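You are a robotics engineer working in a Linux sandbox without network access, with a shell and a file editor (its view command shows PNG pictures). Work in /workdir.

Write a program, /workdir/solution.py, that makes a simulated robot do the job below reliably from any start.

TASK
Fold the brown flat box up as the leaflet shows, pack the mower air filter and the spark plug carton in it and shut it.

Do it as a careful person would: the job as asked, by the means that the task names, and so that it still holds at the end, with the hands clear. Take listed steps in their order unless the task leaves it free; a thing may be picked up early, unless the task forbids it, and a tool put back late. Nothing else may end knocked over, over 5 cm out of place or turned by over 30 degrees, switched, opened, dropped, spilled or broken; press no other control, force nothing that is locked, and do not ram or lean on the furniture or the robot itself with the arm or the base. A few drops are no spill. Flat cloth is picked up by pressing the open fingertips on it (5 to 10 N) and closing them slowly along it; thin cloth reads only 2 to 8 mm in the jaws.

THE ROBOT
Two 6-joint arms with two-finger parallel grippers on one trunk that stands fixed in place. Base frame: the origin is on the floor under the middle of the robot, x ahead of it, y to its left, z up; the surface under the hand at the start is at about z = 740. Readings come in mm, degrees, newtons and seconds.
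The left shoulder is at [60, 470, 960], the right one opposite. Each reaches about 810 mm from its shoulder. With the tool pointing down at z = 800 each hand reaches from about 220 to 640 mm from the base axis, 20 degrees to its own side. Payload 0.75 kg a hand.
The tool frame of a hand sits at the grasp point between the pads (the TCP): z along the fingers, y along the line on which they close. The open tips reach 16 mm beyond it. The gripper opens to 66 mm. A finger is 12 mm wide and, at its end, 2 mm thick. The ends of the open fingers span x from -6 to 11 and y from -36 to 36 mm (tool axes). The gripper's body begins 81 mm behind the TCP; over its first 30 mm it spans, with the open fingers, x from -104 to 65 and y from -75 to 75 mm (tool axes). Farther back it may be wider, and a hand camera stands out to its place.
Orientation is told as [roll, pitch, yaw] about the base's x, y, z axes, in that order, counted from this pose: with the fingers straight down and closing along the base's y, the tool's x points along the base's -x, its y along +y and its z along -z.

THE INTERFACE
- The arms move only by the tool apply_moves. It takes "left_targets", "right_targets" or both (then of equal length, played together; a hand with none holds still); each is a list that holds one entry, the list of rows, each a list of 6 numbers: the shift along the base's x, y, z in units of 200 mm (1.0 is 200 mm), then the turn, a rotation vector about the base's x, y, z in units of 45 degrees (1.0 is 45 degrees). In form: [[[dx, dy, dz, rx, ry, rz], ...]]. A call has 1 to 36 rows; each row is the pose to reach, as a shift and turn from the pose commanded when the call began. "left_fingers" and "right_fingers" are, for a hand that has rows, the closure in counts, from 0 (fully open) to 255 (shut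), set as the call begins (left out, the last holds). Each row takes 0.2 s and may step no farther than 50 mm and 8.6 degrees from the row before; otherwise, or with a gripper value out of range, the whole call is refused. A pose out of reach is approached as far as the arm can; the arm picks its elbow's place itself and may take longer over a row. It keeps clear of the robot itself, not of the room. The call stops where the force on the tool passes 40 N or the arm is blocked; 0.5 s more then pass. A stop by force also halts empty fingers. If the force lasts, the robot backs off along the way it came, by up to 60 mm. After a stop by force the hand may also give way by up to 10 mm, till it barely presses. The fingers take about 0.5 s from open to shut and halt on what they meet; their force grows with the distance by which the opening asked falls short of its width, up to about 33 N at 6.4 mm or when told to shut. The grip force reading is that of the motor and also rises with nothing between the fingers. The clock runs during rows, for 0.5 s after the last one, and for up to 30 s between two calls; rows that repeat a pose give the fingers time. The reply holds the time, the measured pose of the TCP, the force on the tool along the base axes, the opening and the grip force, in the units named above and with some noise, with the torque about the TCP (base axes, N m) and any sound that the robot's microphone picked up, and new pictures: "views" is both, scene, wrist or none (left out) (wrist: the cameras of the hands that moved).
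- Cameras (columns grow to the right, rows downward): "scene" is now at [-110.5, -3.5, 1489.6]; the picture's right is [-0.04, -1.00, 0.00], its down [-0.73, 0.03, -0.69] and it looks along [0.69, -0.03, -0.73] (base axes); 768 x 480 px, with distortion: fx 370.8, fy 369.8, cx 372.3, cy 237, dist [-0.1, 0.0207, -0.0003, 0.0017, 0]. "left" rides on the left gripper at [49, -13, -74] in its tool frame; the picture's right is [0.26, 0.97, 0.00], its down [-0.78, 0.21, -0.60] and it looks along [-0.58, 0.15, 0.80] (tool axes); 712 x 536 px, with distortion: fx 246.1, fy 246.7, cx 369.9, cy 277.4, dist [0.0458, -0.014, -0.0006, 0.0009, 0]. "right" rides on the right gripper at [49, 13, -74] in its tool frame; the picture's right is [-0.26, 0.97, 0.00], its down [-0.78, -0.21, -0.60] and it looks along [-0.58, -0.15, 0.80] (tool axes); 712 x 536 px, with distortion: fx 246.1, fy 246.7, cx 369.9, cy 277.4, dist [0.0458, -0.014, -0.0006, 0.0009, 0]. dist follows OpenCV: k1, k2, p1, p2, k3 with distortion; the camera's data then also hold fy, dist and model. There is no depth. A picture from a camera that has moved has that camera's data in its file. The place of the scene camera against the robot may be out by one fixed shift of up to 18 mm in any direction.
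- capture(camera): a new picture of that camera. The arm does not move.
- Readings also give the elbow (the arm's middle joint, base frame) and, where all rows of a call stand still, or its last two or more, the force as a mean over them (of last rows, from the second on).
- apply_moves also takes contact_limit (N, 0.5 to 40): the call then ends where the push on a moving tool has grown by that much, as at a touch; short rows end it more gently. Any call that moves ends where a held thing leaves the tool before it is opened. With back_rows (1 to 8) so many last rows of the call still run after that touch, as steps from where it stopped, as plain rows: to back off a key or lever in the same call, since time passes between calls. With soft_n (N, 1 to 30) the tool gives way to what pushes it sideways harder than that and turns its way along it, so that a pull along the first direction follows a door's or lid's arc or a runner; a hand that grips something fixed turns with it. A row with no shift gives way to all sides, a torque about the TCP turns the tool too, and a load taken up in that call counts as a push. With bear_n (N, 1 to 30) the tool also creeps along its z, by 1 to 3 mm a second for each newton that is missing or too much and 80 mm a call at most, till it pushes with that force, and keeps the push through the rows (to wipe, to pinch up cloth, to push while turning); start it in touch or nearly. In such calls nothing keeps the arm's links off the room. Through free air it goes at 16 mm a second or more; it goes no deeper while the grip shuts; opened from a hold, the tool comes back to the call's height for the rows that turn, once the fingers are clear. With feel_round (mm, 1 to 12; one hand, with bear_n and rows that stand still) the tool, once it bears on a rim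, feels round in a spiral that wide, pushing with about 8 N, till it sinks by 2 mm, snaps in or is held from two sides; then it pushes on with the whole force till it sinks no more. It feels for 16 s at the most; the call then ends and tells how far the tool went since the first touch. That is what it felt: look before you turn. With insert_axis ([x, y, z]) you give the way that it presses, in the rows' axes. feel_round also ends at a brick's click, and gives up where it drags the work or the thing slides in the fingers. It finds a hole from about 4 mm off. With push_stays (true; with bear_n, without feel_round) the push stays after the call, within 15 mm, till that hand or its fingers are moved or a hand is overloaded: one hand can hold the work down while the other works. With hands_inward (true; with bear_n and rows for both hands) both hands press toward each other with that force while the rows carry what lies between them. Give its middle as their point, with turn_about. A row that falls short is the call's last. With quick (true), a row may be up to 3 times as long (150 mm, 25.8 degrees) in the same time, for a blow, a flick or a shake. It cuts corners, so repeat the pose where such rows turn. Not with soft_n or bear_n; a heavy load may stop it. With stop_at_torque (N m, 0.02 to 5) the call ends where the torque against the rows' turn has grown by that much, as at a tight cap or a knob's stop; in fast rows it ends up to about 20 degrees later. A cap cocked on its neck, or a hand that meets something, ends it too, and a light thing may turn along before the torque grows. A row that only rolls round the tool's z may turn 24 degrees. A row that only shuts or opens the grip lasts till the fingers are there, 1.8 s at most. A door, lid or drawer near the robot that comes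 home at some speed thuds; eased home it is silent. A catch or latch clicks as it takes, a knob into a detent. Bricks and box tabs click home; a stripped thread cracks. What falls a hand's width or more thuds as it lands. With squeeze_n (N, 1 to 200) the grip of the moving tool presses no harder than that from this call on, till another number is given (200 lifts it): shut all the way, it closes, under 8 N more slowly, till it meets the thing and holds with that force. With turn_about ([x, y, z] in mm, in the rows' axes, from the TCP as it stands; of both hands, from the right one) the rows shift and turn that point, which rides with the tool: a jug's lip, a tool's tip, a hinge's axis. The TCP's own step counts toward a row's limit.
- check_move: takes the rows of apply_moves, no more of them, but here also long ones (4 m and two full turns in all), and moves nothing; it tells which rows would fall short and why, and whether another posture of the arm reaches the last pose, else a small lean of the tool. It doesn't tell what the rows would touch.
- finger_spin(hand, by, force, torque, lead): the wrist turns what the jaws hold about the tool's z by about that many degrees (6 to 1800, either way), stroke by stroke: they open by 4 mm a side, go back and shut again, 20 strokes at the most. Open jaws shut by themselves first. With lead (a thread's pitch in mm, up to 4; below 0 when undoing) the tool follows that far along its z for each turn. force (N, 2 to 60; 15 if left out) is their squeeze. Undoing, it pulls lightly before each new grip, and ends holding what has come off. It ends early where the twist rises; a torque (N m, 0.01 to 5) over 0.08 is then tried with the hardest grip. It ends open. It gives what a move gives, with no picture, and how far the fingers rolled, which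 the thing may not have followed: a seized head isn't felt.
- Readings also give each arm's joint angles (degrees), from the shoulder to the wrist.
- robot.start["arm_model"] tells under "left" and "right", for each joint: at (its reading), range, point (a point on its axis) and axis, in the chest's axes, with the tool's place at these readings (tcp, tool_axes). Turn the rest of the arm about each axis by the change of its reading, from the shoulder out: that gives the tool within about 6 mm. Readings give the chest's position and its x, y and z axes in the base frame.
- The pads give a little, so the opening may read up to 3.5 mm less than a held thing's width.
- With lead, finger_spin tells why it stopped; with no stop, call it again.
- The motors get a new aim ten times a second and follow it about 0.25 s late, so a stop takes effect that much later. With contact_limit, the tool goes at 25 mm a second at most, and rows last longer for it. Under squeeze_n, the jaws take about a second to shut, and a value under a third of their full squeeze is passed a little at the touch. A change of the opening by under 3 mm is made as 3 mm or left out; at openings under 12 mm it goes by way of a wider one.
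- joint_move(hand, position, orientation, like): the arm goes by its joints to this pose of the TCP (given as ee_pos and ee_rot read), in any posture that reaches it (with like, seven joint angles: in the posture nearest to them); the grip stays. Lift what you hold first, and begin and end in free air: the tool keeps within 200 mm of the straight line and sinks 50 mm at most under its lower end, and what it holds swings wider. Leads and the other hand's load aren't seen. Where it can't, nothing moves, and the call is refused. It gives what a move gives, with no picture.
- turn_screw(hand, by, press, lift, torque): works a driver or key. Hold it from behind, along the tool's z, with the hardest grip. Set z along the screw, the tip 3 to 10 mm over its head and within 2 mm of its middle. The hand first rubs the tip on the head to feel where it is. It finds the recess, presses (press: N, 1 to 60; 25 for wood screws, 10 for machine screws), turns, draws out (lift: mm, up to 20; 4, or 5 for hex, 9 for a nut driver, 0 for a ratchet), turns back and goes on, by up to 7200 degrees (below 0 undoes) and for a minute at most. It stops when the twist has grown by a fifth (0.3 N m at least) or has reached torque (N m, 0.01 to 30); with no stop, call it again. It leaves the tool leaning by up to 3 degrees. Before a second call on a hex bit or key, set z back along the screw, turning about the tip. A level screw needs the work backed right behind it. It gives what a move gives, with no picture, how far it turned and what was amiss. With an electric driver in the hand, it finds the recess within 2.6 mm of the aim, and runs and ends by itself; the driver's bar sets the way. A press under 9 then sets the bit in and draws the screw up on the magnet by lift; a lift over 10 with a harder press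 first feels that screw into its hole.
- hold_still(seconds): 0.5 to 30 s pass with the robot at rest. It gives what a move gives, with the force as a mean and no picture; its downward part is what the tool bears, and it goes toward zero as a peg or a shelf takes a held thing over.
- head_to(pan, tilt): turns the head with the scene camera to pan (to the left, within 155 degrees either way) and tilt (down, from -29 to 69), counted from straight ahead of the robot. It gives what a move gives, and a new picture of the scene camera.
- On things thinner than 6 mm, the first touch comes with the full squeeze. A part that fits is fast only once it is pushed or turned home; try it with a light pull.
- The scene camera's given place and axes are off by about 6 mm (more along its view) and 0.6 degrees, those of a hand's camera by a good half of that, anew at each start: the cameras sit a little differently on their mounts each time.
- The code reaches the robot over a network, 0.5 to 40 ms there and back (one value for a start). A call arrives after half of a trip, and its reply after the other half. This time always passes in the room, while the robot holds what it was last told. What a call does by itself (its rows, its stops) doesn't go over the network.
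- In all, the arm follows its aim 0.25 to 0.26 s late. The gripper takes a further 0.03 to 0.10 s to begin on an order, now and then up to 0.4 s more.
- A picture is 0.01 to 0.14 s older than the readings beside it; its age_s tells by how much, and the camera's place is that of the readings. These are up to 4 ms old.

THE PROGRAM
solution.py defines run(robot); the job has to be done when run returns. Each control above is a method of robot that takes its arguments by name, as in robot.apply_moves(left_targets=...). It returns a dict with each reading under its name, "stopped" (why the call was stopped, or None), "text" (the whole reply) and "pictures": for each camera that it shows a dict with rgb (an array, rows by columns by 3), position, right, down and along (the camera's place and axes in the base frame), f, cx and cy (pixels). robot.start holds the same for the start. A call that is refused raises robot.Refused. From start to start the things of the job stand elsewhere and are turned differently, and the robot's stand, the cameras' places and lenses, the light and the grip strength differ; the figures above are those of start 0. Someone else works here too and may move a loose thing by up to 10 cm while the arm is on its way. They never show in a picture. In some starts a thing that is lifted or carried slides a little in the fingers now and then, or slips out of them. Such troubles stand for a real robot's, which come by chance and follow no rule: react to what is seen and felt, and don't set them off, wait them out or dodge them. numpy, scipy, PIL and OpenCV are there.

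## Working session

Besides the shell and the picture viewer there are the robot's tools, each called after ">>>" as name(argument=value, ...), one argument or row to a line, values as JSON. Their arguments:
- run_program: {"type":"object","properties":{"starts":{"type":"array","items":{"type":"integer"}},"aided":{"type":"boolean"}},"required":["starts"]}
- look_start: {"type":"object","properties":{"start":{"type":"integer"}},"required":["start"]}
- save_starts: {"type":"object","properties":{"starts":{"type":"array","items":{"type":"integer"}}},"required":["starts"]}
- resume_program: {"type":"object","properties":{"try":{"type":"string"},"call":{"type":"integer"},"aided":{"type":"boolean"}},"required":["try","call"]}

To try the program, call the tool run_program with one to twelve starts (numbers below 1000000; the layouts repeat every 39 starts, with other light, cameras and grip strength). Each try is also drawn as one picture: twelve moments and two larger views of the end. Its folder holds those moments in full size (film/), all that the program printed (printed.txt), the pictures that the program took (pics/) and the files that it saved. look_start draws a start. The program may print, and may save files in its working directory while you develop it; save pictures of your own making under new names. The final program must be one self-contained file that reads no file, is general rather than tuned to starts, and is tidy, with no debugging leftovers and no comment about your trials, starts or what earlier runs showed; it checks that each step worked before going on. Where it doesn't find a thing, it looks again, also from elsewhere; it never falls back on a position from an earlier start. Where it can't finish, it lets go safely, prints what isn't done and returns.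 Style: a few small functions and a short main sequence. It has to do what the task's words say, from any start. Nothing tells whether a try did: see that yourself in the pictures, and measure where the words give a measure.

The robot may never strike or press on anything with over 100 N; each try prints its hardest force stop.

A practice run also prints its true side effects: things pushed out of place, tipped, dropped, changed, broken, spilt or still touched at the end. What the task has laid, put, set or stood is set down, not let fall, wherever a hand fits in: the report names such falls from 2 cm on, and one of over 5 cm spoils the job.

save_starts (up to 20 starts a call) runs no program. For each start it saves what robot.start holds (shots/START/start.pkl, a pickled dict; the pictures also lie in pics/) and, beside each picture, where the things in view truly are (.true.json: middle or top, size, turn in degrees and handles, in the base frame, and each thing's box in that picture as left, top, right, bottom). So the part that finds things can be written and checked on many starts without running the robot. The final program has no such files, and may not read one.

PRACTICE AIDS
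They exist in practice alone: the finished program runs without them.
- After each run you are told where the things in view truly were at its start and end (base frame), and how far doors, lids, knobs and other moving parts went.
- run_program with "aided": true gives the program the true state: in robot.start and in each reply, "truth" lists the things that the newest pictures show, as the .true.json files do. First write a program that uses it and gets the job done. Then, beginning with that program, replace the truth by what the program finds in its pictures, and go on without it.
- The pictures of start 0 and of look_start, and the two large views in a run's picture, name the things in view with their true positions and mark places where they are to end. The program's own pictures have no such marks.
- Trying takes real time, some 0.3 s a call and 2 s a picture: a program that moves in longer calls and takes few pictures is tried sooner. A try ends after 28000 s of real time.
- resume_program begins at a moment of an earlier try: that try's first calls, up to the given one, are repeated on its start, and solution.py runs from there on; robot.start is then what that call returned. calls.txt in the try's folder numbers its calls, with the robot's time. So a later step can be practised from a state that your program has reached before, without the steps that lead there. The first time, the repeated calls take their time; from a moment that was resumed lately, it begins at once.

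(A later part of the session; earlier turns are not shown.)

```bash
cd /workdir && cat src/g_front.py src/h_lid.py src/i_main.py dev/wrap.py; cat dev/l2.sh dev/l3.sh
```

```text
# ---------------------------------------------------------------- rolling the front wall over the ears

def from_front(rig, point, local=PAD, lean=45.0):
    """The right tool's pose, leaning out over the front wall, with one of its points at a point of the box's frame."""
    return rig.belief.box() @ placed(tool_frame([0, sind(lean), -cosd(lean)], Y), local, point)


def spanning(rig, upper, lower):
    """The right tool's pose and opening that put its fingertips on two points of the box's frame."""
    _, across, up = upper - lower
    lean = max(np.degrees(np.arctan2(up, across)), 0)
    opening = across / cosd(lean)
    rig.right.contact = tip(opening, 1)
    return from_front(rig, upper, PAD + Y * opening / 2, lean), opening


def on_inner_wall(front, roll, inset):
    """A point on the inner wall's outer face, `inset` from its edge, at these angles of the front wall and of the
    two creases above it together."""
    rim = np.clip(roll - 13, roll / 2, 93)
    return on_card('inner', -184.7 + inset, front=front, rim=rim, inner=roll - rim)


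def watch_front(rig, choices=None):
    rig.swing('right', from_front(rig, [0, -170, 150], lean=20))
    watch(rig, 'right', choices)


def raise_front(rig):
    """The left hand tips the box up by its far wall, so that the right hand's lower finger gets under the inner
    wall's edge. With the box pressed down again, that finger lifts the front wall."""
    def at(angle, radius=88.0):
        return from_front(rig, [60, -81.5 - radius * cosd(angle), 3 + radius * sind(angle)], PAD - Y * 12, 50)

    grip, rig.left.contact = far_wall_grip(rig), PAD
    if take_wall(rig, 'left', grip):
        rig.swing('right', raised(at(0, 120)), at(0, 120), fingers=24, settle=1.5)
        rig.move('left', shifted(grip, Z * 18), speed=8, free=False)
        rig.move('right', at(0), speed=6, free=False)
        rig.move('left', grip, speed=8, press=18)
        rig.move('right', *map(at, range(10, 95, 12)), speed=8, free=False)
        rig.wait(10)
        rig.move('right', at(75), at(55), at(45, 130), speed=15, free=False)
        rig.move('left', grip, free=False)
    leave_wall(rig, 'left')
    watch_front(rig, {'front': np.arange(0, 71, 5)})


def straddle(rig, front, roll, inset, press=0.0):
    """Backs the front wall with the right hand's lower finger while the upper one bears on the inner wall.
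    Returns how far the hand stays above that pose."""
    tool, opening = spanning(rig, on_inner_wall(front, roll, inset), on_card('front', -115, front=front) - Y)
    rig.move('right', tool, fingers=opening, squeeze_n=200, speed=7, free=False, press=press)
    return (rig.right.tool() - tool)[2, 3]


def push_over(rig, wide=53.0):
    """Pushes the front wall upright and the inner wall over the ears. The first push creases the rim, but drives the
    ears in; they are let spring back against the front wall before the inner wall is pressed past them."""
    def at(point, lean=55):
        return from_front(rig, point, PAD + Y * wide / 2, lean)

    rig.move('right', at([0, -185, 110]), at([0, -185, 50]), fingers=wide, speed=18, settle=2.0)
    rig.move('right', *[at(on_inner_wall(front, 40, 17), 52 + front / 7) for front in (25, 40, 55, 70, 86)],
             speed=8, free=False)
    for roll, press in ((60, 6), (85, 10)):
        straddle(rig, 86, roll, 17, press)
    for front in (88, 85, 90, 87):
        for angle in (76, front):
            straddle(rig, angle, 46, 12)
        for roll, inset, press in ((78, 26, 10), (100, 38, 24), (104, 16, 12), (125, 12, 12)):
            above = straddle(rig, front, roll, inset, press)
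            if press > 20:
                rig.wait(6)
        if above < 8:
            break
        straddle(rig, front - 5, 90, 15, 5)
    rig.lift_off('left')
    rig.move('left', raised(rig.left.goal()))
    rig.park('left')
    for roll in (138, 152):
        if straddle(rig, 90, roll, 5, 3) > 4:
            straddle(rig, 90, roll, 5, 10)


def seat_inner_wall(rig):
    """Squeezes the roll, rocks it until the tabs have slid along the bottom, and presses them into their slots."""
    arm, box = rig.right, rig.belief.box()
    arm.contact, middle = PAD, [0, -78, 15]
    rig.move('right', from_front(rig, middle, lean=0), fingers=0, speed=6, press=3)
    for lean in (8, -3) * 6:
        if arm.opening < 9.5:
            break
        rig.move('right', from_front(rig, middle, lean=lean), speed=6, press=4)
    rig.move('right', from_front(rig, middle, lean=0), speed=6, press=4)
    rig.move('right', arm.goal(), **bearing(25))
    rig.wait(2)
    rig.move('right', arm.goal(), free=False)
    arm.restart()
    rig.move('right', arm.goal(), fingers=40, free=False)
    rig.belief.expect('box', rig.belief['box'] + Y * (apply(inv(box) @ arm.tool(), PAD) - middle), [3, 3, 1])
    rig.lift_off('right', 100)


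def press_rim(rig, x=0.0):
    """Presses on the rolled wall with the flank of the shut fingers; their tips would dig into the card."""
    rig.bear('right', from_front(rig, [x, -66, 51], lean=50), PAD, 22, 0)


def roll_front(rig):
    rig.clicks = 0
    for attempt in range(9):
        slide_box(rig, 310, 95)
        if rig.belief['front'] < 35:
            raise_front(rig)
            continue
        if rig.belief['inner'] < 75:
            hold_down(rig, 'left', (0, 35), 45, 20)
            watch_front(rig)
            push_over(rig)
            seat_inner_wall(rig)
        else:
            press_rim(rig, (45, -30, 0)[attempt % 3])
            rig.lift_off('right')
        for name, angle in (('front', 89), ('rim', 82), ('inner', 97), ('front ear+', 90), ('front ear-', 90)):
            rig.belief.expect(name, angle, 1.5)
        if rig.clicks >= 2:
            watch_front(rig, {name: (84, 89) for name in ('side+', 'side-')})
            return rig.park('right')
        watch_front(rig, {'front': (45, 55, 70, 89), 'rim': (30, 55, 80), 'inner': (10, 45, 99)})
        rig.park('right')
    raise Trouble("the inner wall's tabs do not click home")


# ---------------------------------------------------------------- raising and shutting the lid

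def from_behind(rig, point, local=PAD):
    """The left tool's pose, leaning out over the lid, with one of its points at a point of the box's frame."""
    return rig.belief.box() @ placed(tool_frame([0, -sind(45), -cosd(45)], Y), local, point)


def lid_pusher(rig, back, lid=0.0, inset=34.0):
    """The left tool's pose that bears on the lid's outer face, `inset` from the lid's end."""
    return from_behind(rig, on_card('lid', 283.5 - inset, back=back, lid=lid), PAD - Y)


def push_upright(rig):
    """The left fingers go under the lid and push the back wall upright; says whether nothing was in the way.
    A lid that is already bent is pushed near its crease, or its wings would catch on the ears."""
    below, lid = rig.belief['back'] - 15, rig.belief['lid']
    way = [lid_pusher(rig, back, lid, 34 if lid < 25 else 122) for back in np.linspace(below, 91, 9)]
    behind = shifted(way[0], rig.belief.box()[:3, 1] * 55)
    rig.move('left', raised(rig.left.goal(), OVERVIEW), raised(behind, OVERVIEW), behind, fingers=6, settle=2)
    rig.move('left', way[0], fingers=0)
    return rig.move('left', *way, lid_pusher(rig, 91, max(lid, 0) + 12), speed=14, free=False)


def lift_lid(rig):
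    """While the right hand holds the tray, the left takes the flap and pulls lid and back wall up together. That
    makes the back wall's crease the softer one, and the lid can then be pushed upright."""
    box = rig.belief.box()

    def lifted(back, pull):
        frames = panel_frames({'back': back, 'flap': rig.belief['flap']})
        grip = placed(tool_frame(-Y, -Z), PAD, [0, 299, CARD / 2])
        return shifted(box @ frames['flap'] @ grip, (box @ frames['lid'])[:3, 1] * pull)

    if take_wall(rig, 'right', face_grip(rig, 'side-', (-121, -25), [cosd(35), sind(35), 0], -1)):
        held = take_wall(rig, 'left', lifted(rig.belief['back'], 0))
        if held:
            rig.move('left', *[lifted(back, 2) for back in np.linspace(rig.belief['back'], 68, 7)], speed=14, free=False)
            rig.move('left', *[lifted(back, 0) for back in np.linspace(68, 22, 4)], speed=18, free=False)
            rig.belief.expect('back', 22, 3)
        leave_wall(rig, 'left')
        if held:
            push_upright(rig)
            rig.wait(4)
            rig.move('left', *[lid_pusher(rig, back) for back in (75, 60, 45, 30)],
                     shifted(lid_pusher(rig, 30), box[:3, 1] * 55), speed=20, free=False)
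            rig.move('left', raised(rig.left.goal(), TABLE + 240))
    leave_wall(rig, 'right')
    rig.park('left')
    rig.belief.expect('lid', 0, 3)
    watch(rig, 'right', {'back': np.arange(0, 70, 3)})
    rig.park('right')


def raise_lid(rig):
    slide_box(rig, rig.right.nearest_x(0) + 97, 38)
    for _ in range(3):
        lift_lid(rig)
        if rig.belief['back'] > 28:
            return
    raise Trouble('the lid does not stay up')


def tip_lid(rig):
    """While the right hand presses on the front wall, the left tips the lid over the tray and keeps it there.
    Says whether that worked."""
    angles = np.linspace(max(rig.belief['lid'] + 12, 20), max(rig.belief['lid'] + 12, 58), 5)
    press_rim(rig)
    tipped = push_upright(rig) and rig.move('left', *[lid_pusher(rig, 90, lid, 45) for lid in angles],
                                            speed=14, free=False)
    if not tipped:
        rig.move('left', shifted(rig.left.goal(), rig.belief.box()[:3, 1] * 200), speed=14, free=False)
    rig.move('right', rig.right.goal(), free=False)
    rig.move('right', from_front(rig, [0, -76, 68], lean=50), from_front(rig, [0, -140, 90], lean=50),
             from_front(rig, [0, -165, 140]), speed=14, free=False)
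    if tipped:
        rig.belief.expect('box', rig.belief['box'] - [0, 5, 0], [3, 6, 1])
        for name, angle in (('back', 90), ('lid', angles[-1]), ('rim', 89), ('inner', 90)):
            rig.belief.expect(name, angle, 1.5)
        watch(rig, 'right', {'lid': angles[-1] + np.arange(-12, 10, 3), 'flap': np.arange(42, 85, 8)})
    return tipped


def tuck_flap(rig):
    """The right hand takes the lid over by its flap, and the left backs the tray. With one fingertip on the lid and
    one on the flap, the right hand bends the flap under, drives it down behind the front wall and presses the lid."""
    left, right, box = rig.left, rig.right, rig.belief.box()
    lid, flap = rig.belief['lid'], rig.belief['flap']

    def off(tool, y, z):
        return shifted(tool, box[:3, :3] @ [0, y, z])

    def on_lid(lid):
        return on_card('lid', 261.5, back=88, lid=lid)

    def on_flap(lid, flap):
        return on_card('flap', 305.5, back=88, lid=lid, flap=flap)

    touch = [from_front(rig, point, PAD - Y * 21) for point in (on_flap(lid, flap), on_flap(max(63, lid + 3), flap + 3))]
    backstop = from_behind(rig, [0, 86, 34])
    rig.move('right', off(touch[0], -38, 31), off(touch[0], -8, 16), fingers=42, squeeze_n=200, settle=1.5)
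    rig.move('right', *touch, speed=5, free=False)
    rig.move('left', off(left.goal(), 25, 25), off(backstop, 25, 50), off(backstop, 12, 0), settle=1.5)
    rig.move('left', backstop, speed=4, free=False)
    extra = np.zeros(3)
    for lid, flap in ((65, 92), (66, 110), (67, 114), (71, 115), (75, 115), (79, 113), (83, 106)):
        tool, opening = spanning(rig, on_lid(lid), on_flap(lid, flap))
        rig.move('right', shifted(tool, extra), fingers=opening - 1, speed=5, free=False)
        yielded = box[:3, 1] * ((left.tool() - backstop)[:3, 3] @ box[:3, 1])
        extra += 0.7 * ((tool - right.tool())[:3, 3] + yielded)
    rig.move('right', shifted(from_front(rig, on_lid(83), right.contact, 16), Z * extra + yielded), speed=6, free=False)
    right.contact = tip(66, 1)
    rig.move('right', shifted(from_front(rig, on_lid(84), right.contact, 16), Z * extra + yielded), fingers=66,
             speed=6, free=False)
    rig.move('right', *[from_front(rig, on_lid(lid), right.contact, 16) for lid in (88, 92)], speed=6, press=7)
    rig.move('left', off(left.goal(), 40, 50), off(left.goal(), 120, 140), free=False)
    rig.move('right', off(right.goal(), 0, 45), off(right.goal(), -100, 100), speed=10, free=False)


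def shut_lid(rig):
    for _ in range(4):
        watch_front(rig, {name: rig.belief[name] + np.arange(-9, 10, 3) for name in ('back', 'lid')})
        if tip_lid(rig):
            tuck_flap(rig)
        rig.park(*SIDE)
        rig.wait(5)
        for name, angle in (('back', 88), ('lid', 93), ('flap', 86)):
            rig.belief.expect(name, angle, 2)
        watch(rig, choices={'back': np.arange(40, 92, 8), 'lid': np.arange(5, 95, 8)})
        if rig.belief['back'] + rig.belief['lid'] > 174:
            return
        rig.belief.expect('flap', 58, 5)
    raise Trouble('the lid does not stay shut')


# ---------------------------------------------------------------- the job

STEPS = (survey, clear_space, fold_sides, fold_ears, roll_front, crease_lid, raise_lid, pack, shut_lid)


def let_go(rig):
    """Sets down what is carried, opens both hands and takes them clear."""
    for hand, arm in rig.arms.items():
        try:
            arm.restart()
            if arm.carrying:
                rig.move(hand, shifted(arm.goal(), Z * (TABLE + 9 - apply(arm.goal(), PAD)[2])), speed=8, contact_limit=8)
            rig.move(hand, arm.goal(), fingers=50, free=False)
            rig.move(hand, raised(arm.goal(), OVERVIEW), speed=14, free=False)
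            rig.park(hand)
        except Exception as trouble:
            print(f'The {hand} hand may not be clear: {trouble}.')


def run(robot):
    rig = Rig(robot)
    for count, step in enumerate(STEPS):
        try:
            step(rig)
        except Exception as trouble:
            print(f'Stopped: {trouble}. Not done:', ', '.join(left.__name__.replace('_', ' ') for left in STEPS[count:]))
            return let_go(rig)
    print('The box is folded, packed and shut.')


# ======================= DEV WRAPPER (not part of the final program)
import pickle,traceback,time
np.set_printoptions(precision=1,suppress=True,linewidth=220)
LOG=[];SEEN={};BEL={};TXT=open('log.txt','w');RIG=[]
def note(*a):
    print(*a,file=TXT); TXT.flush()
TN={'right side':'side+','left side':'side-','front wall':'front','wall top':'rim','inner wall':'inner','back wall':'back','lid':'lid','lid flap':'flap',
 'right front ear':'front ear+','left front ear':'front ear-','right back ear':'back ear+','left back ear':'back ear-','right lid wing':'wing+','left lid wing':'wing-'}
def tfolds(o): return {TN[t['name'][15:]]:t['now'] for t in o.get('truth') or [] if t['name'][15:] in TN}
def tru(o,force=False):
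    f=tfolds(o);out=[]
    for t in o.get('truth') or []:
        k={'brown flat box':'B','mower air filter':'F','spark plug carton':'C'}.get(t['name'])
        if k:
            s=f"{k}{[round(v) for v in t['centre']]}{t['yaw']:.0f}"+(f"t{t['tilt']}" if t['tilt'] else '')
            if s!=SEEN.get(k) or (force and k=='B'): out.append(s);SEEN[k]=s
    return ' '.join(out+[f'{k}={f[k]:.1f}' for k in CREASES if k in f and abs(f[k]-SEEN.get(k,0))>0.5 and not SEEN.update({k:f[k]})])
def told(rig,hand,done):
    arm=rig.arms[hand];C=rig.belief.box();T=inv(C)@arm.tool();G=inv(C)@arm.goal()
    tips=apply(T,[PAD-Y*arm.opening/2,PAD+Y*arm.opening/2]).round()
    note(' ',hand[0],*(tips if arm.opening>1 else tips[:1]),'e',(T-G)[:3,3].round(),'P',round(arm.press),'F',(np.array(rig.reply[hand+'_contact_force'])@C[:3,:3]).round(),'w',arm.opening,*(['g',round(g)] if (g:=rig.reply[hand+'_grasp_force'])>3 and arm.opening>.5 else []),'t',round(rig.reply['clock']),tru(rig.reply))
def patch(owner,name,after):
    f=getattr(owner,name) if owner else globals()[name]
    def g(*a,**k):
        r=f(*a,**k);after(r,*a,**k);return r
    setattr(owner,name,g) if owner else globals().update({name:g})
patch(Rig,'move',lambda r,rig,hand,*a,**k:told(rig,hand,r))
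def _take(r,rig,reply):
    if reply.get('stopped'): note('STOP',reply['stopped'][:150])
    if 'out of reach' in reply['text']: note('STOP reach',[l for l in reply['text'].splitlines() if 'out of reach' in l])
    if reply.get('heard'): note('HEARD',reply['heard'])
patch(Rig,'take',_take)
def keep(views,belief,**extra):
    ids=[]
    for v in views:
        old=[i for i,e in enumerate(LOG) if e['id'] is v.reply]
        e=dict(id=v.reply,camera=v.name,after=(belief.x.copy(),belief.cov.copy()),**extra)
        if old: e['before']=LOG[old[0]].get('before');LOG[old[0]]=e
        else: LOG.append(e)
        ids.append(old[0] if old else len(LOG)-1)
    return ids
_refit=refit
def refit(belief,views,choices):
    before=(belief.x.copy(),belief.cov.copy());t0=time.process_time()
    r=_refit(belief,views,choices);sc=[support(v,belief.edges(v,belief.x)) for v in views]
    note('LOOK',keep(views,belief,before=before,choices=choices),'ok' if r else 'BAD',*[f'{(s>.4).sum()}/{(s<0).sum()}' for s in sc],belief['box'],' '.join(f'{k}={v:.0f}' for k,v in belief.folds().items() if (k in choices or abs(v-BEL.get(k,0))>1.5) and not BEL.update({k:v})),'| TRUE',tru(views[0].reply,True),tru(views[-1].reply),
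        *[f'!!{k}={a:.0f}' for k,a in {**tfolds(views[0].reply),**tfolds(views[-1].reply)}.items() if abs(a-belief[k])>6],f'cpu {time.process_time()-t0:.1f}')
    return r
def _fit(r,view,camera,item):
    note('ITEM',keep([view],RIG[0].belief,item=item.name,place=r),view.name,item.name,None if r is None else (r[:2,3],round(np.degrees(np.arctan2(r[1,0],r[0,0])))),'| TRUE',*[(t['centre'],t['yaw']) for t in view.reply.get('truth') or [] if t['name'].endswith(item.name)])
patch(None,'fit_item',_fit)
patch(None,'calibrate',lambda r,rig,hand:note('CAL',hand,r,rig.belief[hand+' joints'],rig.belief[hand+' mount'],rig.belief['box'],tru(rig.reply,True)))
def peek(rig,camera='scene',tag=''):
    v=rig.view(camera);note('PEEK',keep([v],rig.belief),tag,tru(v.reply))
def save_state(rig,name):
    d=dict(clock=rig.reply['clock'],x=rig.belief.x,cov=rig.belief.cov,arms={h:{k:v for k,v in a.__dict__.items() if k!='belief'} for h,a in rig.arms.items()})
    pickle.dump(d,open(f'state_{rig.robot.n+rig.robot.base}.pkl','wb'));note('STATE before',name,'call',rig.robot.n+rig.robot.base,'clock',rig.reply['clock'],'real',round(time.time()-T0))
def load_state(rig,run,call):
    import glob
    d=pickle.load(open(glob.glob(f'/workdir/runs/{run}*/state_{call}.pkl')[0],'rb'));rig.robot.base=call
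    rig.belief.x,rig.belief.cov=d['x'],d['cov']
    for h,a in rig.arms.items(): a.__dict__.update(d['arms'][h])
def auto(rig):
    import glob
    best=min(((sum(np.abs(d['arms'][h]['joints']-a.joints).sum() for h,a in rig.arms.items()),-int(f.split('state_')[1][:-4]) if abs(d.get('clock',1e9)-rig.reply['clock'])<.2 else 0,f) for f in sorted(glob.glob('/workdir/runs/*/state_*.pkl')) if f.split('/')[3]>='057' and 'x' in (d:=pickle.load(open(f,'rb')))))
    note('RESUME',best);load_state(rig,best[2].split('/')[3],int(best[2].split('state_')[1][:-4]))
def marked(name):
    f=globals()[name]
    def g(rig,*a,**k):
        save_state(rig,name+' '+' '.join(str(getattr(x,'name',x)) for x in a if isinstance(x,(str,int,float,Item))));return f(rig,*a,**k)
    g.__name__=name;globals()[name]=g
for _n in 'slide_box turn_box pinch fold_ear raise_front push_over seat_inner_wall lift_lid carry tip_lid tuck_flap'.split()+[s.__name__ for s in STEPS]: marked(_n)
STEPS=[globals()[s.__name__] for s in STEPS]
class Counted:
    def __init__(s,r): s.r=r;s.n=s.base=0;s.start=r.start;s.Refused=r.Refused
    def __getattr__(s,k):
        f=getattr(s.r,k)
        def g(*a,**kw):
            s.n+=1;return f(*a,**kw)
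        return g
def dump():
    out=[]
    for e in LOG:
        o=dict(e['id']);p=dict(o['pictures'][e['camera']]);p['rgb']=cv2.imencode('.png',np.ascontiguousarray(p['rgb']))[1];o['pictures']={e['camera']:p}
        out.append({**e,'id':None,'reply':o})
    pickle.dump(out,open('log.pkl','wb'))
def steps(rig,first,last=None):
    for step in STEPS[STEPS.index(first):None if last is None else STEPS.index(last)+1]: step(rig)
def run(robot):
    global T0;T0=time.time()
    rig=Rig(Counted(robot));RIG[:]=[rig]
    try: main(rig);note('DONE');print('done')
    except Exception as e:
        note(traceback.format_exc());print('FAILED',repr(e)[:200])
    save_state(rig,'end');peek(rig);dump()
#!/bin/bash
# l2.sh run [all]: short log
f=$(ls -d /workdir/runs/$1*/log.txt)
for g in $f; do echo "== $g"; if [ -n "$2" ]; then sed -n "/$2/,/${3:-ZZZZ}/p" $g | sed 's/\. / /g;s/\.\]/]/g;s/  */ /g' | cut -c1-200; else grep -v '^  [lr] \|^    \|^  File' $g | sed 's/  */ /g;s/ cpu.*//;s/STATE before/>/;s/ real.*//' | cut -c1-200; fi; done
#!/bin/bash
# very short log: steps, pinch results, stops, bad looks
for g in $(ls -d /workdir/runs/$1*/log.txt); do python3 - "$g" <<'PY'
import sys,re
out=[];last=''
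for l in open(sys.argv[1]):
    if l.startswith('STATE before'):
        m=re.match(r'STATE before (\S+) *(\S*).*call (\d+) clock (\d+)',l);n=m[1]
        if n in('survey','clear_space','fold_sides','fold_ears','roll_front','crease_lid','raise_lid','pack','shut_lid','end'): out.append(f'\n[{n} {m[3]} t{m[4]}]')
        elif n=='pinch':
            if last!=m[2]: out.append(f'{m[2]}@{m[3]}:')
            last=m[2]
        elif n!='slide_box': out.append(f'{n}@{m[3]}');last=''
    elif l.startswith('LOOK'):
        if 'BAD' in l: out.append('BAD'+re.search(r'\[[\d, ]+\]',l)[0])
        else:
            if last and (m:=re.search(re.escape(last)+r'=(-?\d+)',l.split('|')[0])): out.append(m[1])
            out+= [x for x in re.findall(r'!!.+?=-?\d+',l) if 'ear' not in x and x not in out[-4:]]
    elif l.startswith('STOP'): out.append('(F'+re.search(r'at (\d+) N',l)[1]+')' if ' N ' in l and 'limit' in l else '(slip)' if 'left the tool' in l else '('+l[5:70].strip()+')')
    elif l.startswith('HEARD'): out.append('<'+l[6:].strip()+'>')
    elif l.startswith('CAL'): out.append(' '.join(l.split()[:3]))
    elif l.startswith('ITEM') and 'None' in l: out.append('noitem'+l.split()[1])
    elif 'Trouble' in l and 'raise' not in l or 'Error' in l or l.startswith('DONE'): out.append(l.strip())
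print(sys.argv[1].split('/')[3],' '.join(out))
PY
done
```

```bash
cd /workdir && dev/l2.sh 067_start79 'before push_over' 'before crease_lid' | cut -c1-170
```

```text
== /workdir/runs/067_start79/log.txt
STATE before push_over call 450 clock 893.9 real 1260
 r [ -1 -216 5] [ -0 -186 49] e [-1 -1 -1] P 0 F [-2 -1 4] w 52.9 t 898 
 r [ 3 -89 37] [ 3 -67 85] e [ 3 -1 3] P 0 F [-3 -7 5] w 52.9 t 902 front=93.1 rim=12.4 inner=10.0 front ear+=106.2 front ear-=111.4
 r [ 3 -88 37] [ 3 -58 76] e [ 3 -2 2] P 6 F [ 0 -2 1] w 49.4 t 904 rim=30.4 inner=12.4 front ear+=107.9 front ear-=113.5
 r [ 2 -91 37] [ 3 -53 61] e [ 2 -4 2] P 10 F [ -5 -10 11] w 44.5 t 906 rim=54.6 inner=16.9 side+=80.7 front ear+=106.7 front ear-=109.0
 r [ 1 -91 36] [ 1 -72 88] e [1 1 2] P 0 F [1 1 1] w 55.5 t 910 front=80.3 rim=32.2 inner=5.8 side+=80.0 front ear+=87.5 front ear-=88.3
 r [ 2 -84 37] [ 2 -56 85] e [2 1 2] P 0 F [ 0 -3 -4] w 55.6 t 911 front=90.4 rim=34.0 front ear+=94.5 front ear-=93.9
 r [ 1 -88 37] [ 1 -60 62] e [ 1 -3 2] P 10 F [-3 -7 9] w 38.2 t 913 B[308, 96, 741]0 front=91.8 rim=46.3 inner=18.6 side+=80.6 front ear+=99.1 side-=80.8 front ear-=100.
 r [ 1 -89 37] [ 1 -70 54] e [ 1 -4 2] P 24 F [ 3 2 14] w 25.6 g 5 t 915 front=81.3 rim=80.6 inner=14.1 side+=86.3 front ear+=93.8 side-=86.2 front ear-=95.8
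 r [ 2 -90 33] [ 2 -51 44] e [ 2 -5 -2] P 12 F [-4 -9 8] w 40.9 t 924 front=90.8 rim=92.8 inner=14.9 side+=91.6 front ear+=98.8 side-=90.5
 r [ 3 -87 36] [ 3 -46 36] e [ 3 -1 4] P 12 F [-5 -9 9] w 40.8 t 926 rim=91.8 inner=26.7 front ear+=96.9 front ear-=94.8
 l [-2 36 47] e [-1 -1 -1] P 0 F [ 4 -2 -4] w 0.0 t 928 B[307, 96, 741]0 rim=98.4 front ear+=93.0 front ear-=92.6
 l [ 0 39 114] e [2 2 4] P 0 F [ 1 -0 -4] w 0.0 t 930 front ear+=92.3 front ear-=92.0
 l [ 26 308 243] e [ 4 3 -1] P 0 F [ 0 -0 -3] w 0.0 t 935 inner=27.4 front ear+=90.8 front ear-=90.5
 r [ 4 -83 28] [ 4 -44 28] e [4 1 8] P 3 F [ -4 -10 7] w 38.4 t 937 B[308, 96, 741]0 inner=28.3
 r [ 4 -82 24] [ 4 -44 24] e [4 2 5] P 10 F [2 2 7] w 38.1 t 938 B[308, 97, 741]0 inner=33.1 front ear+=90.2
STOP stopped in row 4 (right hand): the held thing left the tool; the commanded pose is now the measured one
 r [ 3 -80 21] [ 3 -49 22] e [3 4 8] P 3 F [ -6 -11 6] w 30.9 t 940 B[307, 98, 741]0 inner=44.5
STOP stopped in row 3 (right hand): the held thing left the tool; the commanded pose is now the measured one
 r [ 2 -82 15] [ 2 -51 15] e [2 2 2] P 10 F [2 5 4] w 30.4 t 942 B[307, 97, 741]-1 inner=50.6
STATE before seat_inner_wall call 470 clock 942.2 real 1347
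 r [ 2 -79 20] [ 2 -62 21] e [1 7 5] P 3 F [ 3 6 -2] w 17.2 g 29 t 944 B[307, 99, 744]-1t2 front=88.7 rim=82.1 inner=84.1 back=2.1 side+=90.1 front ear+=89.5 front ear-=8
 r [ -1 -80 15] [ -1 -68 17] e [-1 4 1] P 4 F [ 5 9 -4] w 11.8 g 33 t 946 B[304, 99, 744]0t2 front=89.4 rim=70.6 inner=104.0 back=-1.3
 r [ 1 -76 21] [ 1 -68 21] e [0 6 6] P 4 F [ -4 -10 1] w 8.2 g 32 t 948 B[306, 102, 744]0t2 rim=72.4 inner=107.8 back=1.7
 r [ -0 -77 15] [ -0 -68 16] e [-1 5 0] P 4 F [ 5 11 -3] w 8.2 g 32 t 949 B[305, 102, 743]-1t1 back=-1.2 side+=89.5 side-=89.9
 r [ 1 -75 15] [ 0 -67 15] e [ 0 6 -0] P 25 F [-2 -4 28] w 8.2 g 32 t 951 B[305, 103, 742]0 rim=73.1 inner=107.1 back=-0.2
 r [ 2 -71 15] [ 2 -63 16] e [ 2 10 0] P 0 F [ 0 0 -0] w 8.2 g 32 t 955 B[307, 107, 744]0t2 rim=74.5 inner=105.7 back=-1.3
 r [ 3 -86 14] [ 3 -46 16] e [ 0 1 -1] P 0 F [-1 -2 -1] w 40.2 t 956 B[307, 107, 742]0 rim=77.4 inner=101.6 back=-0.2
 r [ 1 -101 110] [ 1 -60 112] e [-1 -1 -4] P 0 F [-0 1 -3] w 40.2 t 959 
 r [ -0 -186 154] [ -0 -149 169] e [-0 2 11] P 0 F [ 5 6 -1] w 40.2 t 961 
LOOK [60, 61] ok 256/2 166/2 [304.5 105.9 -1 ] front=89 rim=60 inner=45 front ear+=90 front ear-=90 | TRUE B[307, 107, 742]0 !!rim=78 !!inner=101 !!side+=89 !!side-=90 cp
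 r [ 39 -524 246] [ 38 -484 247] e [-2 1 3] P 0 F [5 2 0] w 40.2 t 972 
STATE before slide_box 310 95 call 483 clock 971.7 real 1392
 l [90 22 65] [115 22 61] e [ 1 -1 4] P 0 F [ 1 -1 3] w 25.9 t 977 
 l [84 15 32] [109 15 28] e [ 0 0 -1] P 0 F [ 1 -0 3] w 25.9 t 979 
 l [95 15 29] [97 15 28] e [-1 0 -2] P 0 F [ 1 -1 2] w 2.2 g 21 t 980 B[304, 108, 753]-1t7 rim=78.0 inner=101.0 back=1.0 side+=88.4 wing+=1.5
 l [100 8 30] [102 8 30] e [-1 2 -1] P 0 F [-6 4 1] w 1.8 g 34 t 981 B[309, 100, 756]0t8 back=0.1
 l [85 15 33] [108 15 29] e [ 0 -0 1] P 0 F [-5 4 2] w 23.8 t 982 B[309, 99, 742]0
 l [ 92 27 111] [115 27 107] e [-0 -0 -1] P 0 F [ 0 -1 -4] w 23.8 t 984 
 l [ 92 28 171] [115 28 167] e [-0 1 -1] P 0 F [ 0 -1 -3] w 23.8 t 986 
LOOK [62, 63] ok 264/7 83/26 [309.9 99 -0.5] | TRUE B[309, 99, 742]0 !!side+=88 !!rim=78 !!inner=101 !!side-=90 cpu 0.2
 l [ 4 34 34] e [ 3 -1 1] P 0 F [-3 2 4] w 0.0 t 990 
 l [ 1 35 9] e [ 2 -0 -0] P 0 F [-4 2 3] w 0.0 t 991 
 l [ 3 33 7] e [ 3 -2 4] P 0 F [-2 2 8] w 0.0 t 992 B[309, 99, 741]0
 l [ 1 33 6] e [ 1 -2 3] P 20 F [ 2 -1 19] w 0.0 t 994 side-=89.3
 l [ 2 33 6] e [ 2 -2 3] P 20 F [ 0 -0 19] w 0.0 t 995 
 r [ -0 -191 139] [ -0 -153 152] e [-0 -2 -5] P 0 F [-4 -5 1] w 40.2 t 999 rim=78.7 inner=100.3
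LOOK [64, 65] ok 208/0 113/1 [303.8 98.2 -1 ] | TRUE B[309, 99, 741]0 !!side+=89 !!inner=100 !!rim=79 cpu 0.2
STATE before push_over call 500 clock 999.0 real 1425
 r [ 1 -214 8] [ 1 -184 52] e [1 1 1] P 0 F [-2 -2 3] w 53.2 t 1005 
 r [ -0 -90 34] [ -0 -66 81] e [-0 -1 -1] P 0 F [-2 -3 3] w 53.2 t 1009 side-=88.7
 r [ -3 -93 23] [ -2 -61 61] e [ -2 -6 -12] P 6 F [-0 -1 -4] w 49.2 t 1011 
 r [ -3 -94 24] [ -3 -55 48] e [ -3 -7 -11] P 10 F [-3 -5 1] w 45.1 t 1013 
 r [ 0 -92 34] [ 0 -74 86] e [0 0 0] P 0 F [-1 2 3] w 55.2 t 1016 
 r [ 1 -85 34] [ 0 -57 82] e [ 0 -0 -1] P 0 F [ 1 -1 -4] w 55.2 t 1018 
HEARD click, click
 r [ -5 -94 17] [ -4 -65 41] e [ -4 -9 -18] P 10 F [ 0 -1 -3] w 38.2 t 1020 B[309, 100, 741]0 rim=79.4 inner=99.6
 r [ -5 -88 23] [ -5 -68 41] e [ -5 -2 -11] P 24 F [ 6 17 7] w 26.7 g 9 t 1022 B[309, 98, 741]0
 r [ -3 -94 23] [ -3 -54 32] e [ -2 -8 -13] P 12 F [-4 -7 1] w 40.8 t 1031 B[308, 97, 741]-1
 r [ -2 -92 22] [ -2 -52 21] e [ -2 -6 -11] P 12 F [ -4 -10 2] w 40.8 t 1032 
 l [ 7 35 46] e [ 1 -0 -2] P 0 F [ 3 -2 -4] w 0.0 t 1035 B[306, 100, 742]-1
 l [ 8 36 114] e [1 1 4] P 0 F [-1 0 -4] w 0.0 t 1037 
 l [ 28 305 245] e [1 2 1] P 0 F [ 1 -1 -3] w 0.0 t 1042 
 r [ 2 -82 21] [ 2 -44 22] e [2 2 2] P 3 F [ 0 -0 2] w 37.8 t 1044 B[307, 101, 742]0
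 r [ 1 -84 13] [ 1 -53 13] e [ 1 1 -0] P 3 F [ 4 9 -1] w 30.8 t 1045 B[307, 105, 742]0
STATE before seat_inner_wall call 518 clock 1044.8 real 1495
 r [ -1 -82 12] [ -1 -74 12] e [-1 -0 -3] P 3 F [ 5 11 0] w 8.2 g 33 t 1046 B[306, 99, 742]-1 rim=80.4
 r [ -1 -82 12] [ -1 -74 12] e [-1 -0 -3] P 4 F [ 4 9 -0] w 8.2 g 32 t 1047 
 r [ 0 -81 12] [ 0 -73 12] e [ 0 1 -3] P 25 F [-2 -4 32] w 8.2 g 33 t 1049 B[306, 100, 742]0
 r [ 2 -78 12] [ 2 -70 13] e [ 2 4 -3] P 0 F [2 3 0] w 8.2 g 33 t 1053 B[308, 104, 743]0t1 back=-1.0
 r [ 3 -92 14] [ 3 -52 15] e [1 2 2] P 0 F [-2 -5 -0] w 40.4 t 1054 B[308, 104, 742]0 inner=98.6 back=-0.1
 r [ 3 -100 110] [ 3 -59 111] e [ 1 0 -2] P 0 F [-0 -0 -4] w 40.4 t 1057 
 r [ 1 -187 155] [ 1 -149 169] e [ 1 2 12] P 0 F [ 4 6 -0] w 40.4 t 1060 
LOOK [66, 67] ok 262/2 243/0 [310.6 103.2 -0.6] rim=82 inner=97 side+=91 side-=92 | TRUE B[308, 104, 742]0 cpu 1.2
 r [ 30 -523 248] [ 30 -482 248] e [-1 0 4] P 0 F [6 2 1] w 40.4 t 1065 
STATE before crease_lid call 529 clock 1064.9 real 1523
```

```bash
cd /workdir && dev/l3.sh 067 | grep -o '^067_start[0-9]*\|\[roll_front.*' | paste - - | cut -c1-260; for s in 78 80 86 87 88 90 91; do echo "-- $s"; dev/l2.sh 067_start$s 'before seat_inner_wall' 'LOOK' | grep -m9 'P 25\|HEARD\|LOOK\|w 40' | cut -c1-170 | head -5; done
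```

```text
067_start78	[roll_front 365 t733] raise_front@375 push_over@401 (slip) seat_inner_wall@420 <click, click> 
067_start79	[roll_front 412 t820] raise_front@421 push_over@450 (slip) (slip) seat_inner_wall@470 !!rim=78 !!inner=101 !!side+=89 !!side-=90 !!side+=88 !!inner=100 !!rim=79 push_over@500 <click, click> seat_inner_wall@518 
067_start80	[roll_front 413 t823] raise_front@423 push_over@451 (slip) seat_inner_wall@470 <click, click> 
067_start86	[roll_front 370 t739] raise_front@381 push_over@408 seat_inner_wall@426 <click, click> 
067_start87	[roll_front 340 t684] raise_front@351 (F42) !!rim=8 raise_front@371 (F48) !!rim=11 !!front=43 push_over@411 (slip) seat_inner_wall@430 !!rim=77 !!inner=102 !!inner=101 !!rim=78 push_over@461 <click, click> seat_inner_wall@478 
067_start88	[roll_front 370 t757] raise_front@381 push_over@408 seat_inner_wall@426 !!inner=102 !!inner=101 push_over@448 <click, click> seat_inner_wall@465 
067_start90	[roll_front 353 t711] raise_front@363 push_over@388 (slip) seat_inner_wall@407 !!rim=78 !!inner=102 !!inner=101 push_over@438 <click, click> seat_inner_wall@454 
067_start91	[roll_front 377 t751] raise_front@388 push_over@415 (slip) seat_inner_wall@435 !!inner=101 !!inner=99 push_over@456 <click, click> seat_inner_wall@473 
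-- 78
 r [ 5 -78 15] [ 5 -70 15] e [4 4 0] P 25 F [-1 -1 30] w 8.5 g 31 t 860 B[311, 97, 742]1 rim=78.9 inner=101.5 back=-0.1
HEARD click, click
 r [ 5 -93 15] [ 5 -53 16] e [ 0 -0 -1] P 0 F [1 3 1] w 40.3 t 865 B[312, 99, 742]1 inner=98.7
 r [ 3 -102 107] [ 4 -61 108] e [-1 -4 -8] P 0 F [-1 -1 -3] w 40.3 t 868 
 r [ 0 -187 152] [ 0 -150 166] e [0 1 9] P 0 F [ 5 6 -0] w 40.3 t 871 
-- 80
HEARD click, click
 r [ 2 -79 15] [ 2 -70 15] e [ 2 3 -0] P 25 F [-3 -4 26] w 8.4 g 29 t 953 rim=80.3 inner=100.2 side+=88.8 side-=88.8
 r [ 3 -93 12] [ 3 -53 12] e [-0 -1 -3] P 0 F [-3 -6 0] w 40.5 t 958 front=89.5 inner=98.6
 r [ 2 -100 106] [ 2 -59 106] e [-1 -2 -9] P 0 F [ 2 4 -4] w 40.5 t 961 
 r [ 1 -185 153] [ 1 -147 168] e [ 1 4 10] P 0 F [ 4 6 -1] w 40.5 t 964 
-- 86
HEARD click, click
 r [ 0 -83 14] [ 0 -75 14] e [ 0 -1 -1] P 25 F [-2 -4 27] w 8.5 g 20 t 871 B[306, 95, 741]-1 rim=79.8 inner=100.7
 r [ 0 -99 12] [ -0 -58 12] e [-1 -2 -2] P 0 F [2 4 0] w 40.5 t 877 inner=99.3
 r [ -2 -103 104] [ -2 -63 103] e [ -4 -6 -10] P 0 F [ 1 2 -3] w 40.5 t 880 
 r [ 2 -186 154] [ 2 -149 169] e [ 1 2 11] P 0 F [ 4 7 -0] w 40.5 t 882 
-- 87
 r [ 0 -75 18] [ 0 -66 18] e [0 7 3] P 25 F [-3 -4 29] w 8.4 g 32 t 871 B[309, 102, 742]0 rim=73.2 inner=107.1 back=-0.2
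 r [ 2 -87 17] [ 2 -47 19] e [0 0 0] P 0 F [-1 -2 0] w 40.3 t 877 B[311, 105, 742]0 rim=76.6 inner=102.3 back=-0.3
 r [ 1 -95 114] [ 0 -55 116] e [-2 3 -3] P 0 F [-1 -0 -4] w 40.3 t 880 
 r [ 1 -187 154] [ 1 -149 168] e [ 1 2 11] P 0 F [ 5 7 -0] w 40.3 t 882 
LOOK [52, 53] ok 291/3 151/3 [307.7 104.2 -0.6] front=94 rim=60 inner=40 front ear+=90 front ear-=90 | TRUE B[311, 105, 742]0 !!rim=77 !!inner=102 cpu 6.4
-- 88
 r [ 1 -81 16] [ 1 -73 16] e [1 1 1] P 25 F [-0 -1 31] w 8.3 g 30 t 886 rim=73.4 inner=106.8
 r [ 1 -96 15] [ 1 -56 16] e [-0 0 -1] P 0 F [ 0 -1 1] w 40.3 t 891 B[308, 95, 742]-1 rim=76.8 inner=102.2
 r [ -1 -101 109] [ -1 -61 109] e [-2 -3 -6] P 0 F [ 1 -1 -3] w 40.3 t 894 
 r [ 4 -188 154] [ 4 -150 168] e [ 4 1 11] P 0 F [ 3 7 -0] w 40.3 t 897 
LOOK [54, 55] ok 233/4 200/0 [303 98.1 -0.9] front=88 rim=77 inner=45 front ear+=90 front ear-=90 | TRUE B[308, 95, 742]-1 !!inner=102 cpu 6.2
-- 90
 r [ 2 -77 17] [ 2 -68 17] e [2 5 2] P 25 F [-2 -5 29] w 8.4 g 28 t 838 B[309, 104, 742]-1 rim=74.0 inner=106.3 back=-0.1
 r [ 1 -93 13] [ 1 -53 13] e [-2 -2 -4] P 0 F [-2 -4 1] w 40.3 t 844 inner=101.5
 r [ -1 -103 103] [ -2 -63 103] e [ -4 -7 -14] P 0 F [-0 0 -3] w 40.3 t 847 
 r [ 0 -185 153] [ 1 -147 168] e [ 0 4 10] P 0 F [5 6 0] w 40.3 t 849 
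LOOK [50, 51] ok 271/2 148/1 [308.3 105.2 -1.1] front=94 rim=60 inner=50 front ear+=90 front ear-=90 | TRUE B[310, 106, 742]-1 !!rim=78 !!inner=102 cpu 6.2
-- 91
 r [ 1 -78 15] [ 1 -70 15] e [ 1 4 -0] P 25 F [ -7 -13 26] w 8.2 g 32 t 882 B[312, 99, 742]1 back=-0.1
 r [ 4 -92 15] [ 4 -52 16] e [-0 -1 0] P 0 F [-2 -4 1] w 40.4 t 888 B[314, 102, 742]2 rim=78.3 inner=100.6 back=-0.3
 r [ 3 -100 108] [ 2 -60 109] e [-1 -3 -7] P 0 F [ 1 1 -3] w 40.4 t 891 
 r [ 3 -187 155] [ 4 -149 169] e [ 3 2 12] P 0 F [ 4 7 -1] w 40.4 t 893 
LOOK [56, 57] ok 274/0 188/0 [310.2 100.7 0.2] front=88 rim=75 inner=40 front ear-=90 | TRUE B[314, 102, 742]2 !!inner=101 cpu 6.3
```

```bash
cd /workdir && dev/l2.sh 067_start80 'before crease_lid' 'before raise_lid' | grep 'STATE\|LOOK\|STOP' | cut -c1-200 | sed 's/ real.*//;s/ cpu.*//'
```

```text
STATE before crease_lid call 484 clock 968.9
STATE before slide_box 330 0 call 484 clock 968.9
LOOK [64, 65] ok 326/3 211/1 [330.9 2.7 -0.1] | TRUE B[331, 2, 742]0
STATE before pinch wing+ 221 41.3 148.33333333333334 0 call 494 clock 985.5
LOOK [66, 67] ok 327/6 262/3 [326.6 0.3 1.2] wing+=14 | TRUE B[327, 0, 742]2
STATE before pinch wing+ 221 41.3 148.33333333333334 2 call 507 clock 1007.7
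LOOK [68, 69] ok 321/6 261/6 [319.8 -0.4 3.2] wing+=23 | TRUE B[319, -1, 742]4 !!wing+=31
STATE before pinch wing+ 221 41.3 148.33333333333334 4 call 524 clock 1038.3
STOP stopped in row 2 (left hand): the held thing left the tool; the commanded pose is now the measured one
LOOK [70, 71] ok 302/5 249/6 [315.1 -2 4 ] wing+=58 | TRUE B[315, -3, 742]4
STATE before pinch wing+ 221 41.3 148.33333333333334 6 call 546 clock 1073.5
LOOK [72, 73] ok 310/4 244/3 [323.3 3.6 4 ] wing+=85 | TRUE B[323, 3, 742]4
STATE before slide_box 384.5815504630332 70 call 566 clock 1114.2
LOOK [74, 75] ok 396/7 174/0 [383.7 69.6 0.3] | TRUE B[383, 69, 742]1
STATE before pinch wing- 221 41.3 148.33333333333334 0 call 575 clock 1129.5
LOOK [76, 77] ok 373/6 349/2 [392.2 65.4 -1.1] wing-=11 | TRUE B[391, 65, 742]-1
STATE before pinch wing- 221 41.3 148.33333333333334 2 call 588 clock 1152.9
STOP stopped in row 6 (left hand): the held thing left the tool; the commanded pose is now the measured one
LOOK [78, 79] ok 402/4 369/2 [407.5 64.6 -0.9] wing-=23 | TRUE B[406, 65, 742]-1
STATE before pinch wing- 221 41.3 148.33333333333334 4 call 607 clock 1185.8
STOP stopped in row 3 (left hand): the held thing left the tool; the commanded pose is now the measured one
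LOOK [80, 81] ok 392/6 363/2 [405.5 66.7 -0.2] wing-=51 | TRUE B[404, 67, 742]0
STATE before pinch wing- 221 41.3 148.33333333333334 6 call 628 clock 1219.2
LOOK [82, 83] ok 418/4 331/1 [395 69.2 0.5] wing-=90 | TRUE B[394, 69, 742]1
STATE before pinch flap 0 40.8 105.0 0 call 648 clock 1260.9
LOOK [84, 85] ok 406/4 211/0 [397.1 59.5 0.6] flap=10 | TRUE B[396, 59, 741]1
STATE before pinch flap 0 40.8 105.0 2 call 663 clock 1288.8
LOOK [86, 87] ok 451/4 235/0 [397.2 53.2 0.9] flap=32 | TRUE B[396, 53, 741]1
STATE before pinch flap 0 40.8 105.0 4 call 681 clock 1320.2
LOOK [88, 89] ok 427/4 251/0 [399.1 60.6 1 ] flap=60 | TRUE B[398, 61, 741]1
STATE before raise_lid call 700 clock 1351.4
```

```bash
cd /workdir && for d in runs/06[4-7]_*; do echo -n "${d##*/}: "; grep -o 'wing[+-]=[0-9.]*\|^STATE before [a-z_]* *\(wing.\)\?\|^LOOK\|| TRUE' $d/log.txt | python3 -c "
import sys,re
L=[l.strip() for l in sys.stdin]
out=[];est=False;cur={};on=False;e={}
for l in L:
    if l.startswith('STATE before crease_lid'): on=True
    if not on: continue
    if l=='LOOK': est=True
    elif l=='| TRUE': est=False
    elif l.startswith('wing'):
        k,v=l.split('=')
        (e if est else cur)[k]=float(v)
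    elif l.startswith('STATE before raise_lid') or l.startswith('STATE before tip_lid'):
        out.append(f'{l[13:]} est {e} true {cur}')
print(' | '.join(out[:2]))
"; done
```

```text
064_start46: raise_lid est {'wing+': 88.0, 'wing-': 90.0} true {'wing+': 88.4, 'wing-': 86.7} | tip_lid est {'wing+': 88.0, 'wing-': 90.0} true {'wing+': 88.4, 'wing-': 86.7}
064_start50: raise_lid est {'wing+': 92.0, 'wing-': 90.0} true {'wing+': 93.7, 'wing-': 85.5} | tip_lid est {'wing+': 92.0, 'wing-': 90.0} true {'wing+': 93.7, 'wing-': 85.5}
064_start68: raise_lid est {'wing+': 88.0, 'wing-': 86.0} true {'wing+': 88.3, 'wing-': 86.4} | tip_lid est {'wing+': 88.0, 'wing-': 86.0} true {'wing+': 88.3, 'wing-': 86.4}
064_start75: raise_lid est {'wing+': 90.0, 'wing-': 87.0} true {'wing+': 90.8, 'wing-': 87.4} | tip_lid est {'wing+': 90.0, 'wing-': 87.0} true {'wing+': 90.8, 'wing-': 87.4}
065_start44: 
065_start45: raise_lid est {'wing+': 92.0, 'wing-': 90.0} true {'wing+': 93.6, 'wing-': 83.0} | tip_lid est {'wing+': 92.0, 'wing-': 90.0} true {'wing+': 93.6, 'wing-': 83.0}
065_start54: raise_lid est {'wing+': 101.0, 'wing-': 100.0} true {'wing+': 99.8, 'wing-': 92.0} | tip_lid est {'wing+': 101.0, 'wing-': 100.0} true {'wing+': 99.8, 'wing-': 92.0}
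065_start60: 
065_start69: 
065_start70: raise_lid est {'wing+': 90.0, 'wing-': 86.0} true {'wing+': 90.6, 'wing-': 86.2} | tip_lid est {'wing+': 90.0, 'wing-': 86.0} true {'wing+': 90.6, 'wing-': 86.2}
065_start71: 
065_start73: raise_lid est {'wing+': 97.0, 'wing-': 100.0} true {'wing+': 96.0, 'wing-': 92.0} | tip_lid est {'wing+': 97.0, 'wing-': 100.0} true {'wing+': 96.0, 'wing-': 92.0}
066_start44: 
066_start69: raise_lid est {'wing+': 85.0, 'wing-': 88.0} true {'wing+': 85.6, 'wing-': 89.1}
066_start70: raise_lid est {'wing+': 90.0, 'wing-': 85.0} true {'wing+': 90.6, 'wing-': 85.5} | tip_lid est {'wing+': 90.0, 'wing-': 85.0} true {'wing+': 90.6, 'wing-': 85.5}
066_start71: raise_lid est {'wing+': 91.0, 'wing-': 97.0} true {'wing+': 91.6, 'wing-': 89.0} | tip_lid est {'wing+': 91.0, 'wing-': 97.0} true {'wing+': 91.6, 'wing-': 89.0}
067_start78: raise_lid est {'wing+': 89.0, 'wing-': 100.0} true {'wing+': 90.0, 'wing-': 93.0} | tip_lid est {'wing+': 89.0, 'wing-': 100.0} true {'wing+': 90.0, 'wing-': 93.0}
067_start79: raise_lid est {'wing+': 90.0, 'wing-': 86.0} true {'wing+': 91.0, 'wing-': 86.2} | tip_lid est {'wing+': 90.0, 'wing-': 86.0} true {'wing+': 91.0, 'wing-': 86.2}
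067_start80: raise_lid est {'wing+': 85.0, 'wing-': 90.0} true {'wing+': 86.2, 'wing-': 90.5} | tip_lid est {'wing+': 85.0, 'wing-': 90.0} true {'wing+': 86.2, 'wing-': 90.5}
067_start86: raise_lid est {'wing+': 87.0, 'wing-': 100.0} true {'wing+': 87.9, 'wing-': 93.9} | tip_lid est {'wing+': 87.0, 'wing-': 100.0} true {'wing+': 87.9, 'wing-': 93.9}
067_start87: raise_lid est {'wing+': 86.0, 'wing-': 86.0} true {'wing+': 87.1, 'wing-': 87.0} | tip_lid est {'wing+': 86.0, 'wing-': 86.0} true {'wing+': 87.1, 'wing-': 87.0}
067_start88: raise_lid est {'wing+': 91.0, 'wing-': 100.0} true {'wing+': 91.2, 'wing-': 92.0} | tip_lid est {'wing+': 91.0, 'wing-': 100.0} true {'wing+': 91.2, 'wing-': 92.0}
067_start90: raise_lid est {'wing+': 86.0, 'wing-': 100.0} true {'wing+': 86.5, 'wing-': 94.0} | tip_lid est {'wing+': 86.0, 'wing-': 100.0} true {'wing+': 86.5, 'wing-': 94.0}
067_start91: raise_lid est {'wing+': 85.0, 'wing-': 88.0} true {'wing+': 86.2, 'wing-': 88.7} | tip_lid est {'wing+': 85.0, 'wing-': 88.0} true {'wing+': 86.2, 'wing-': 88.7}
```

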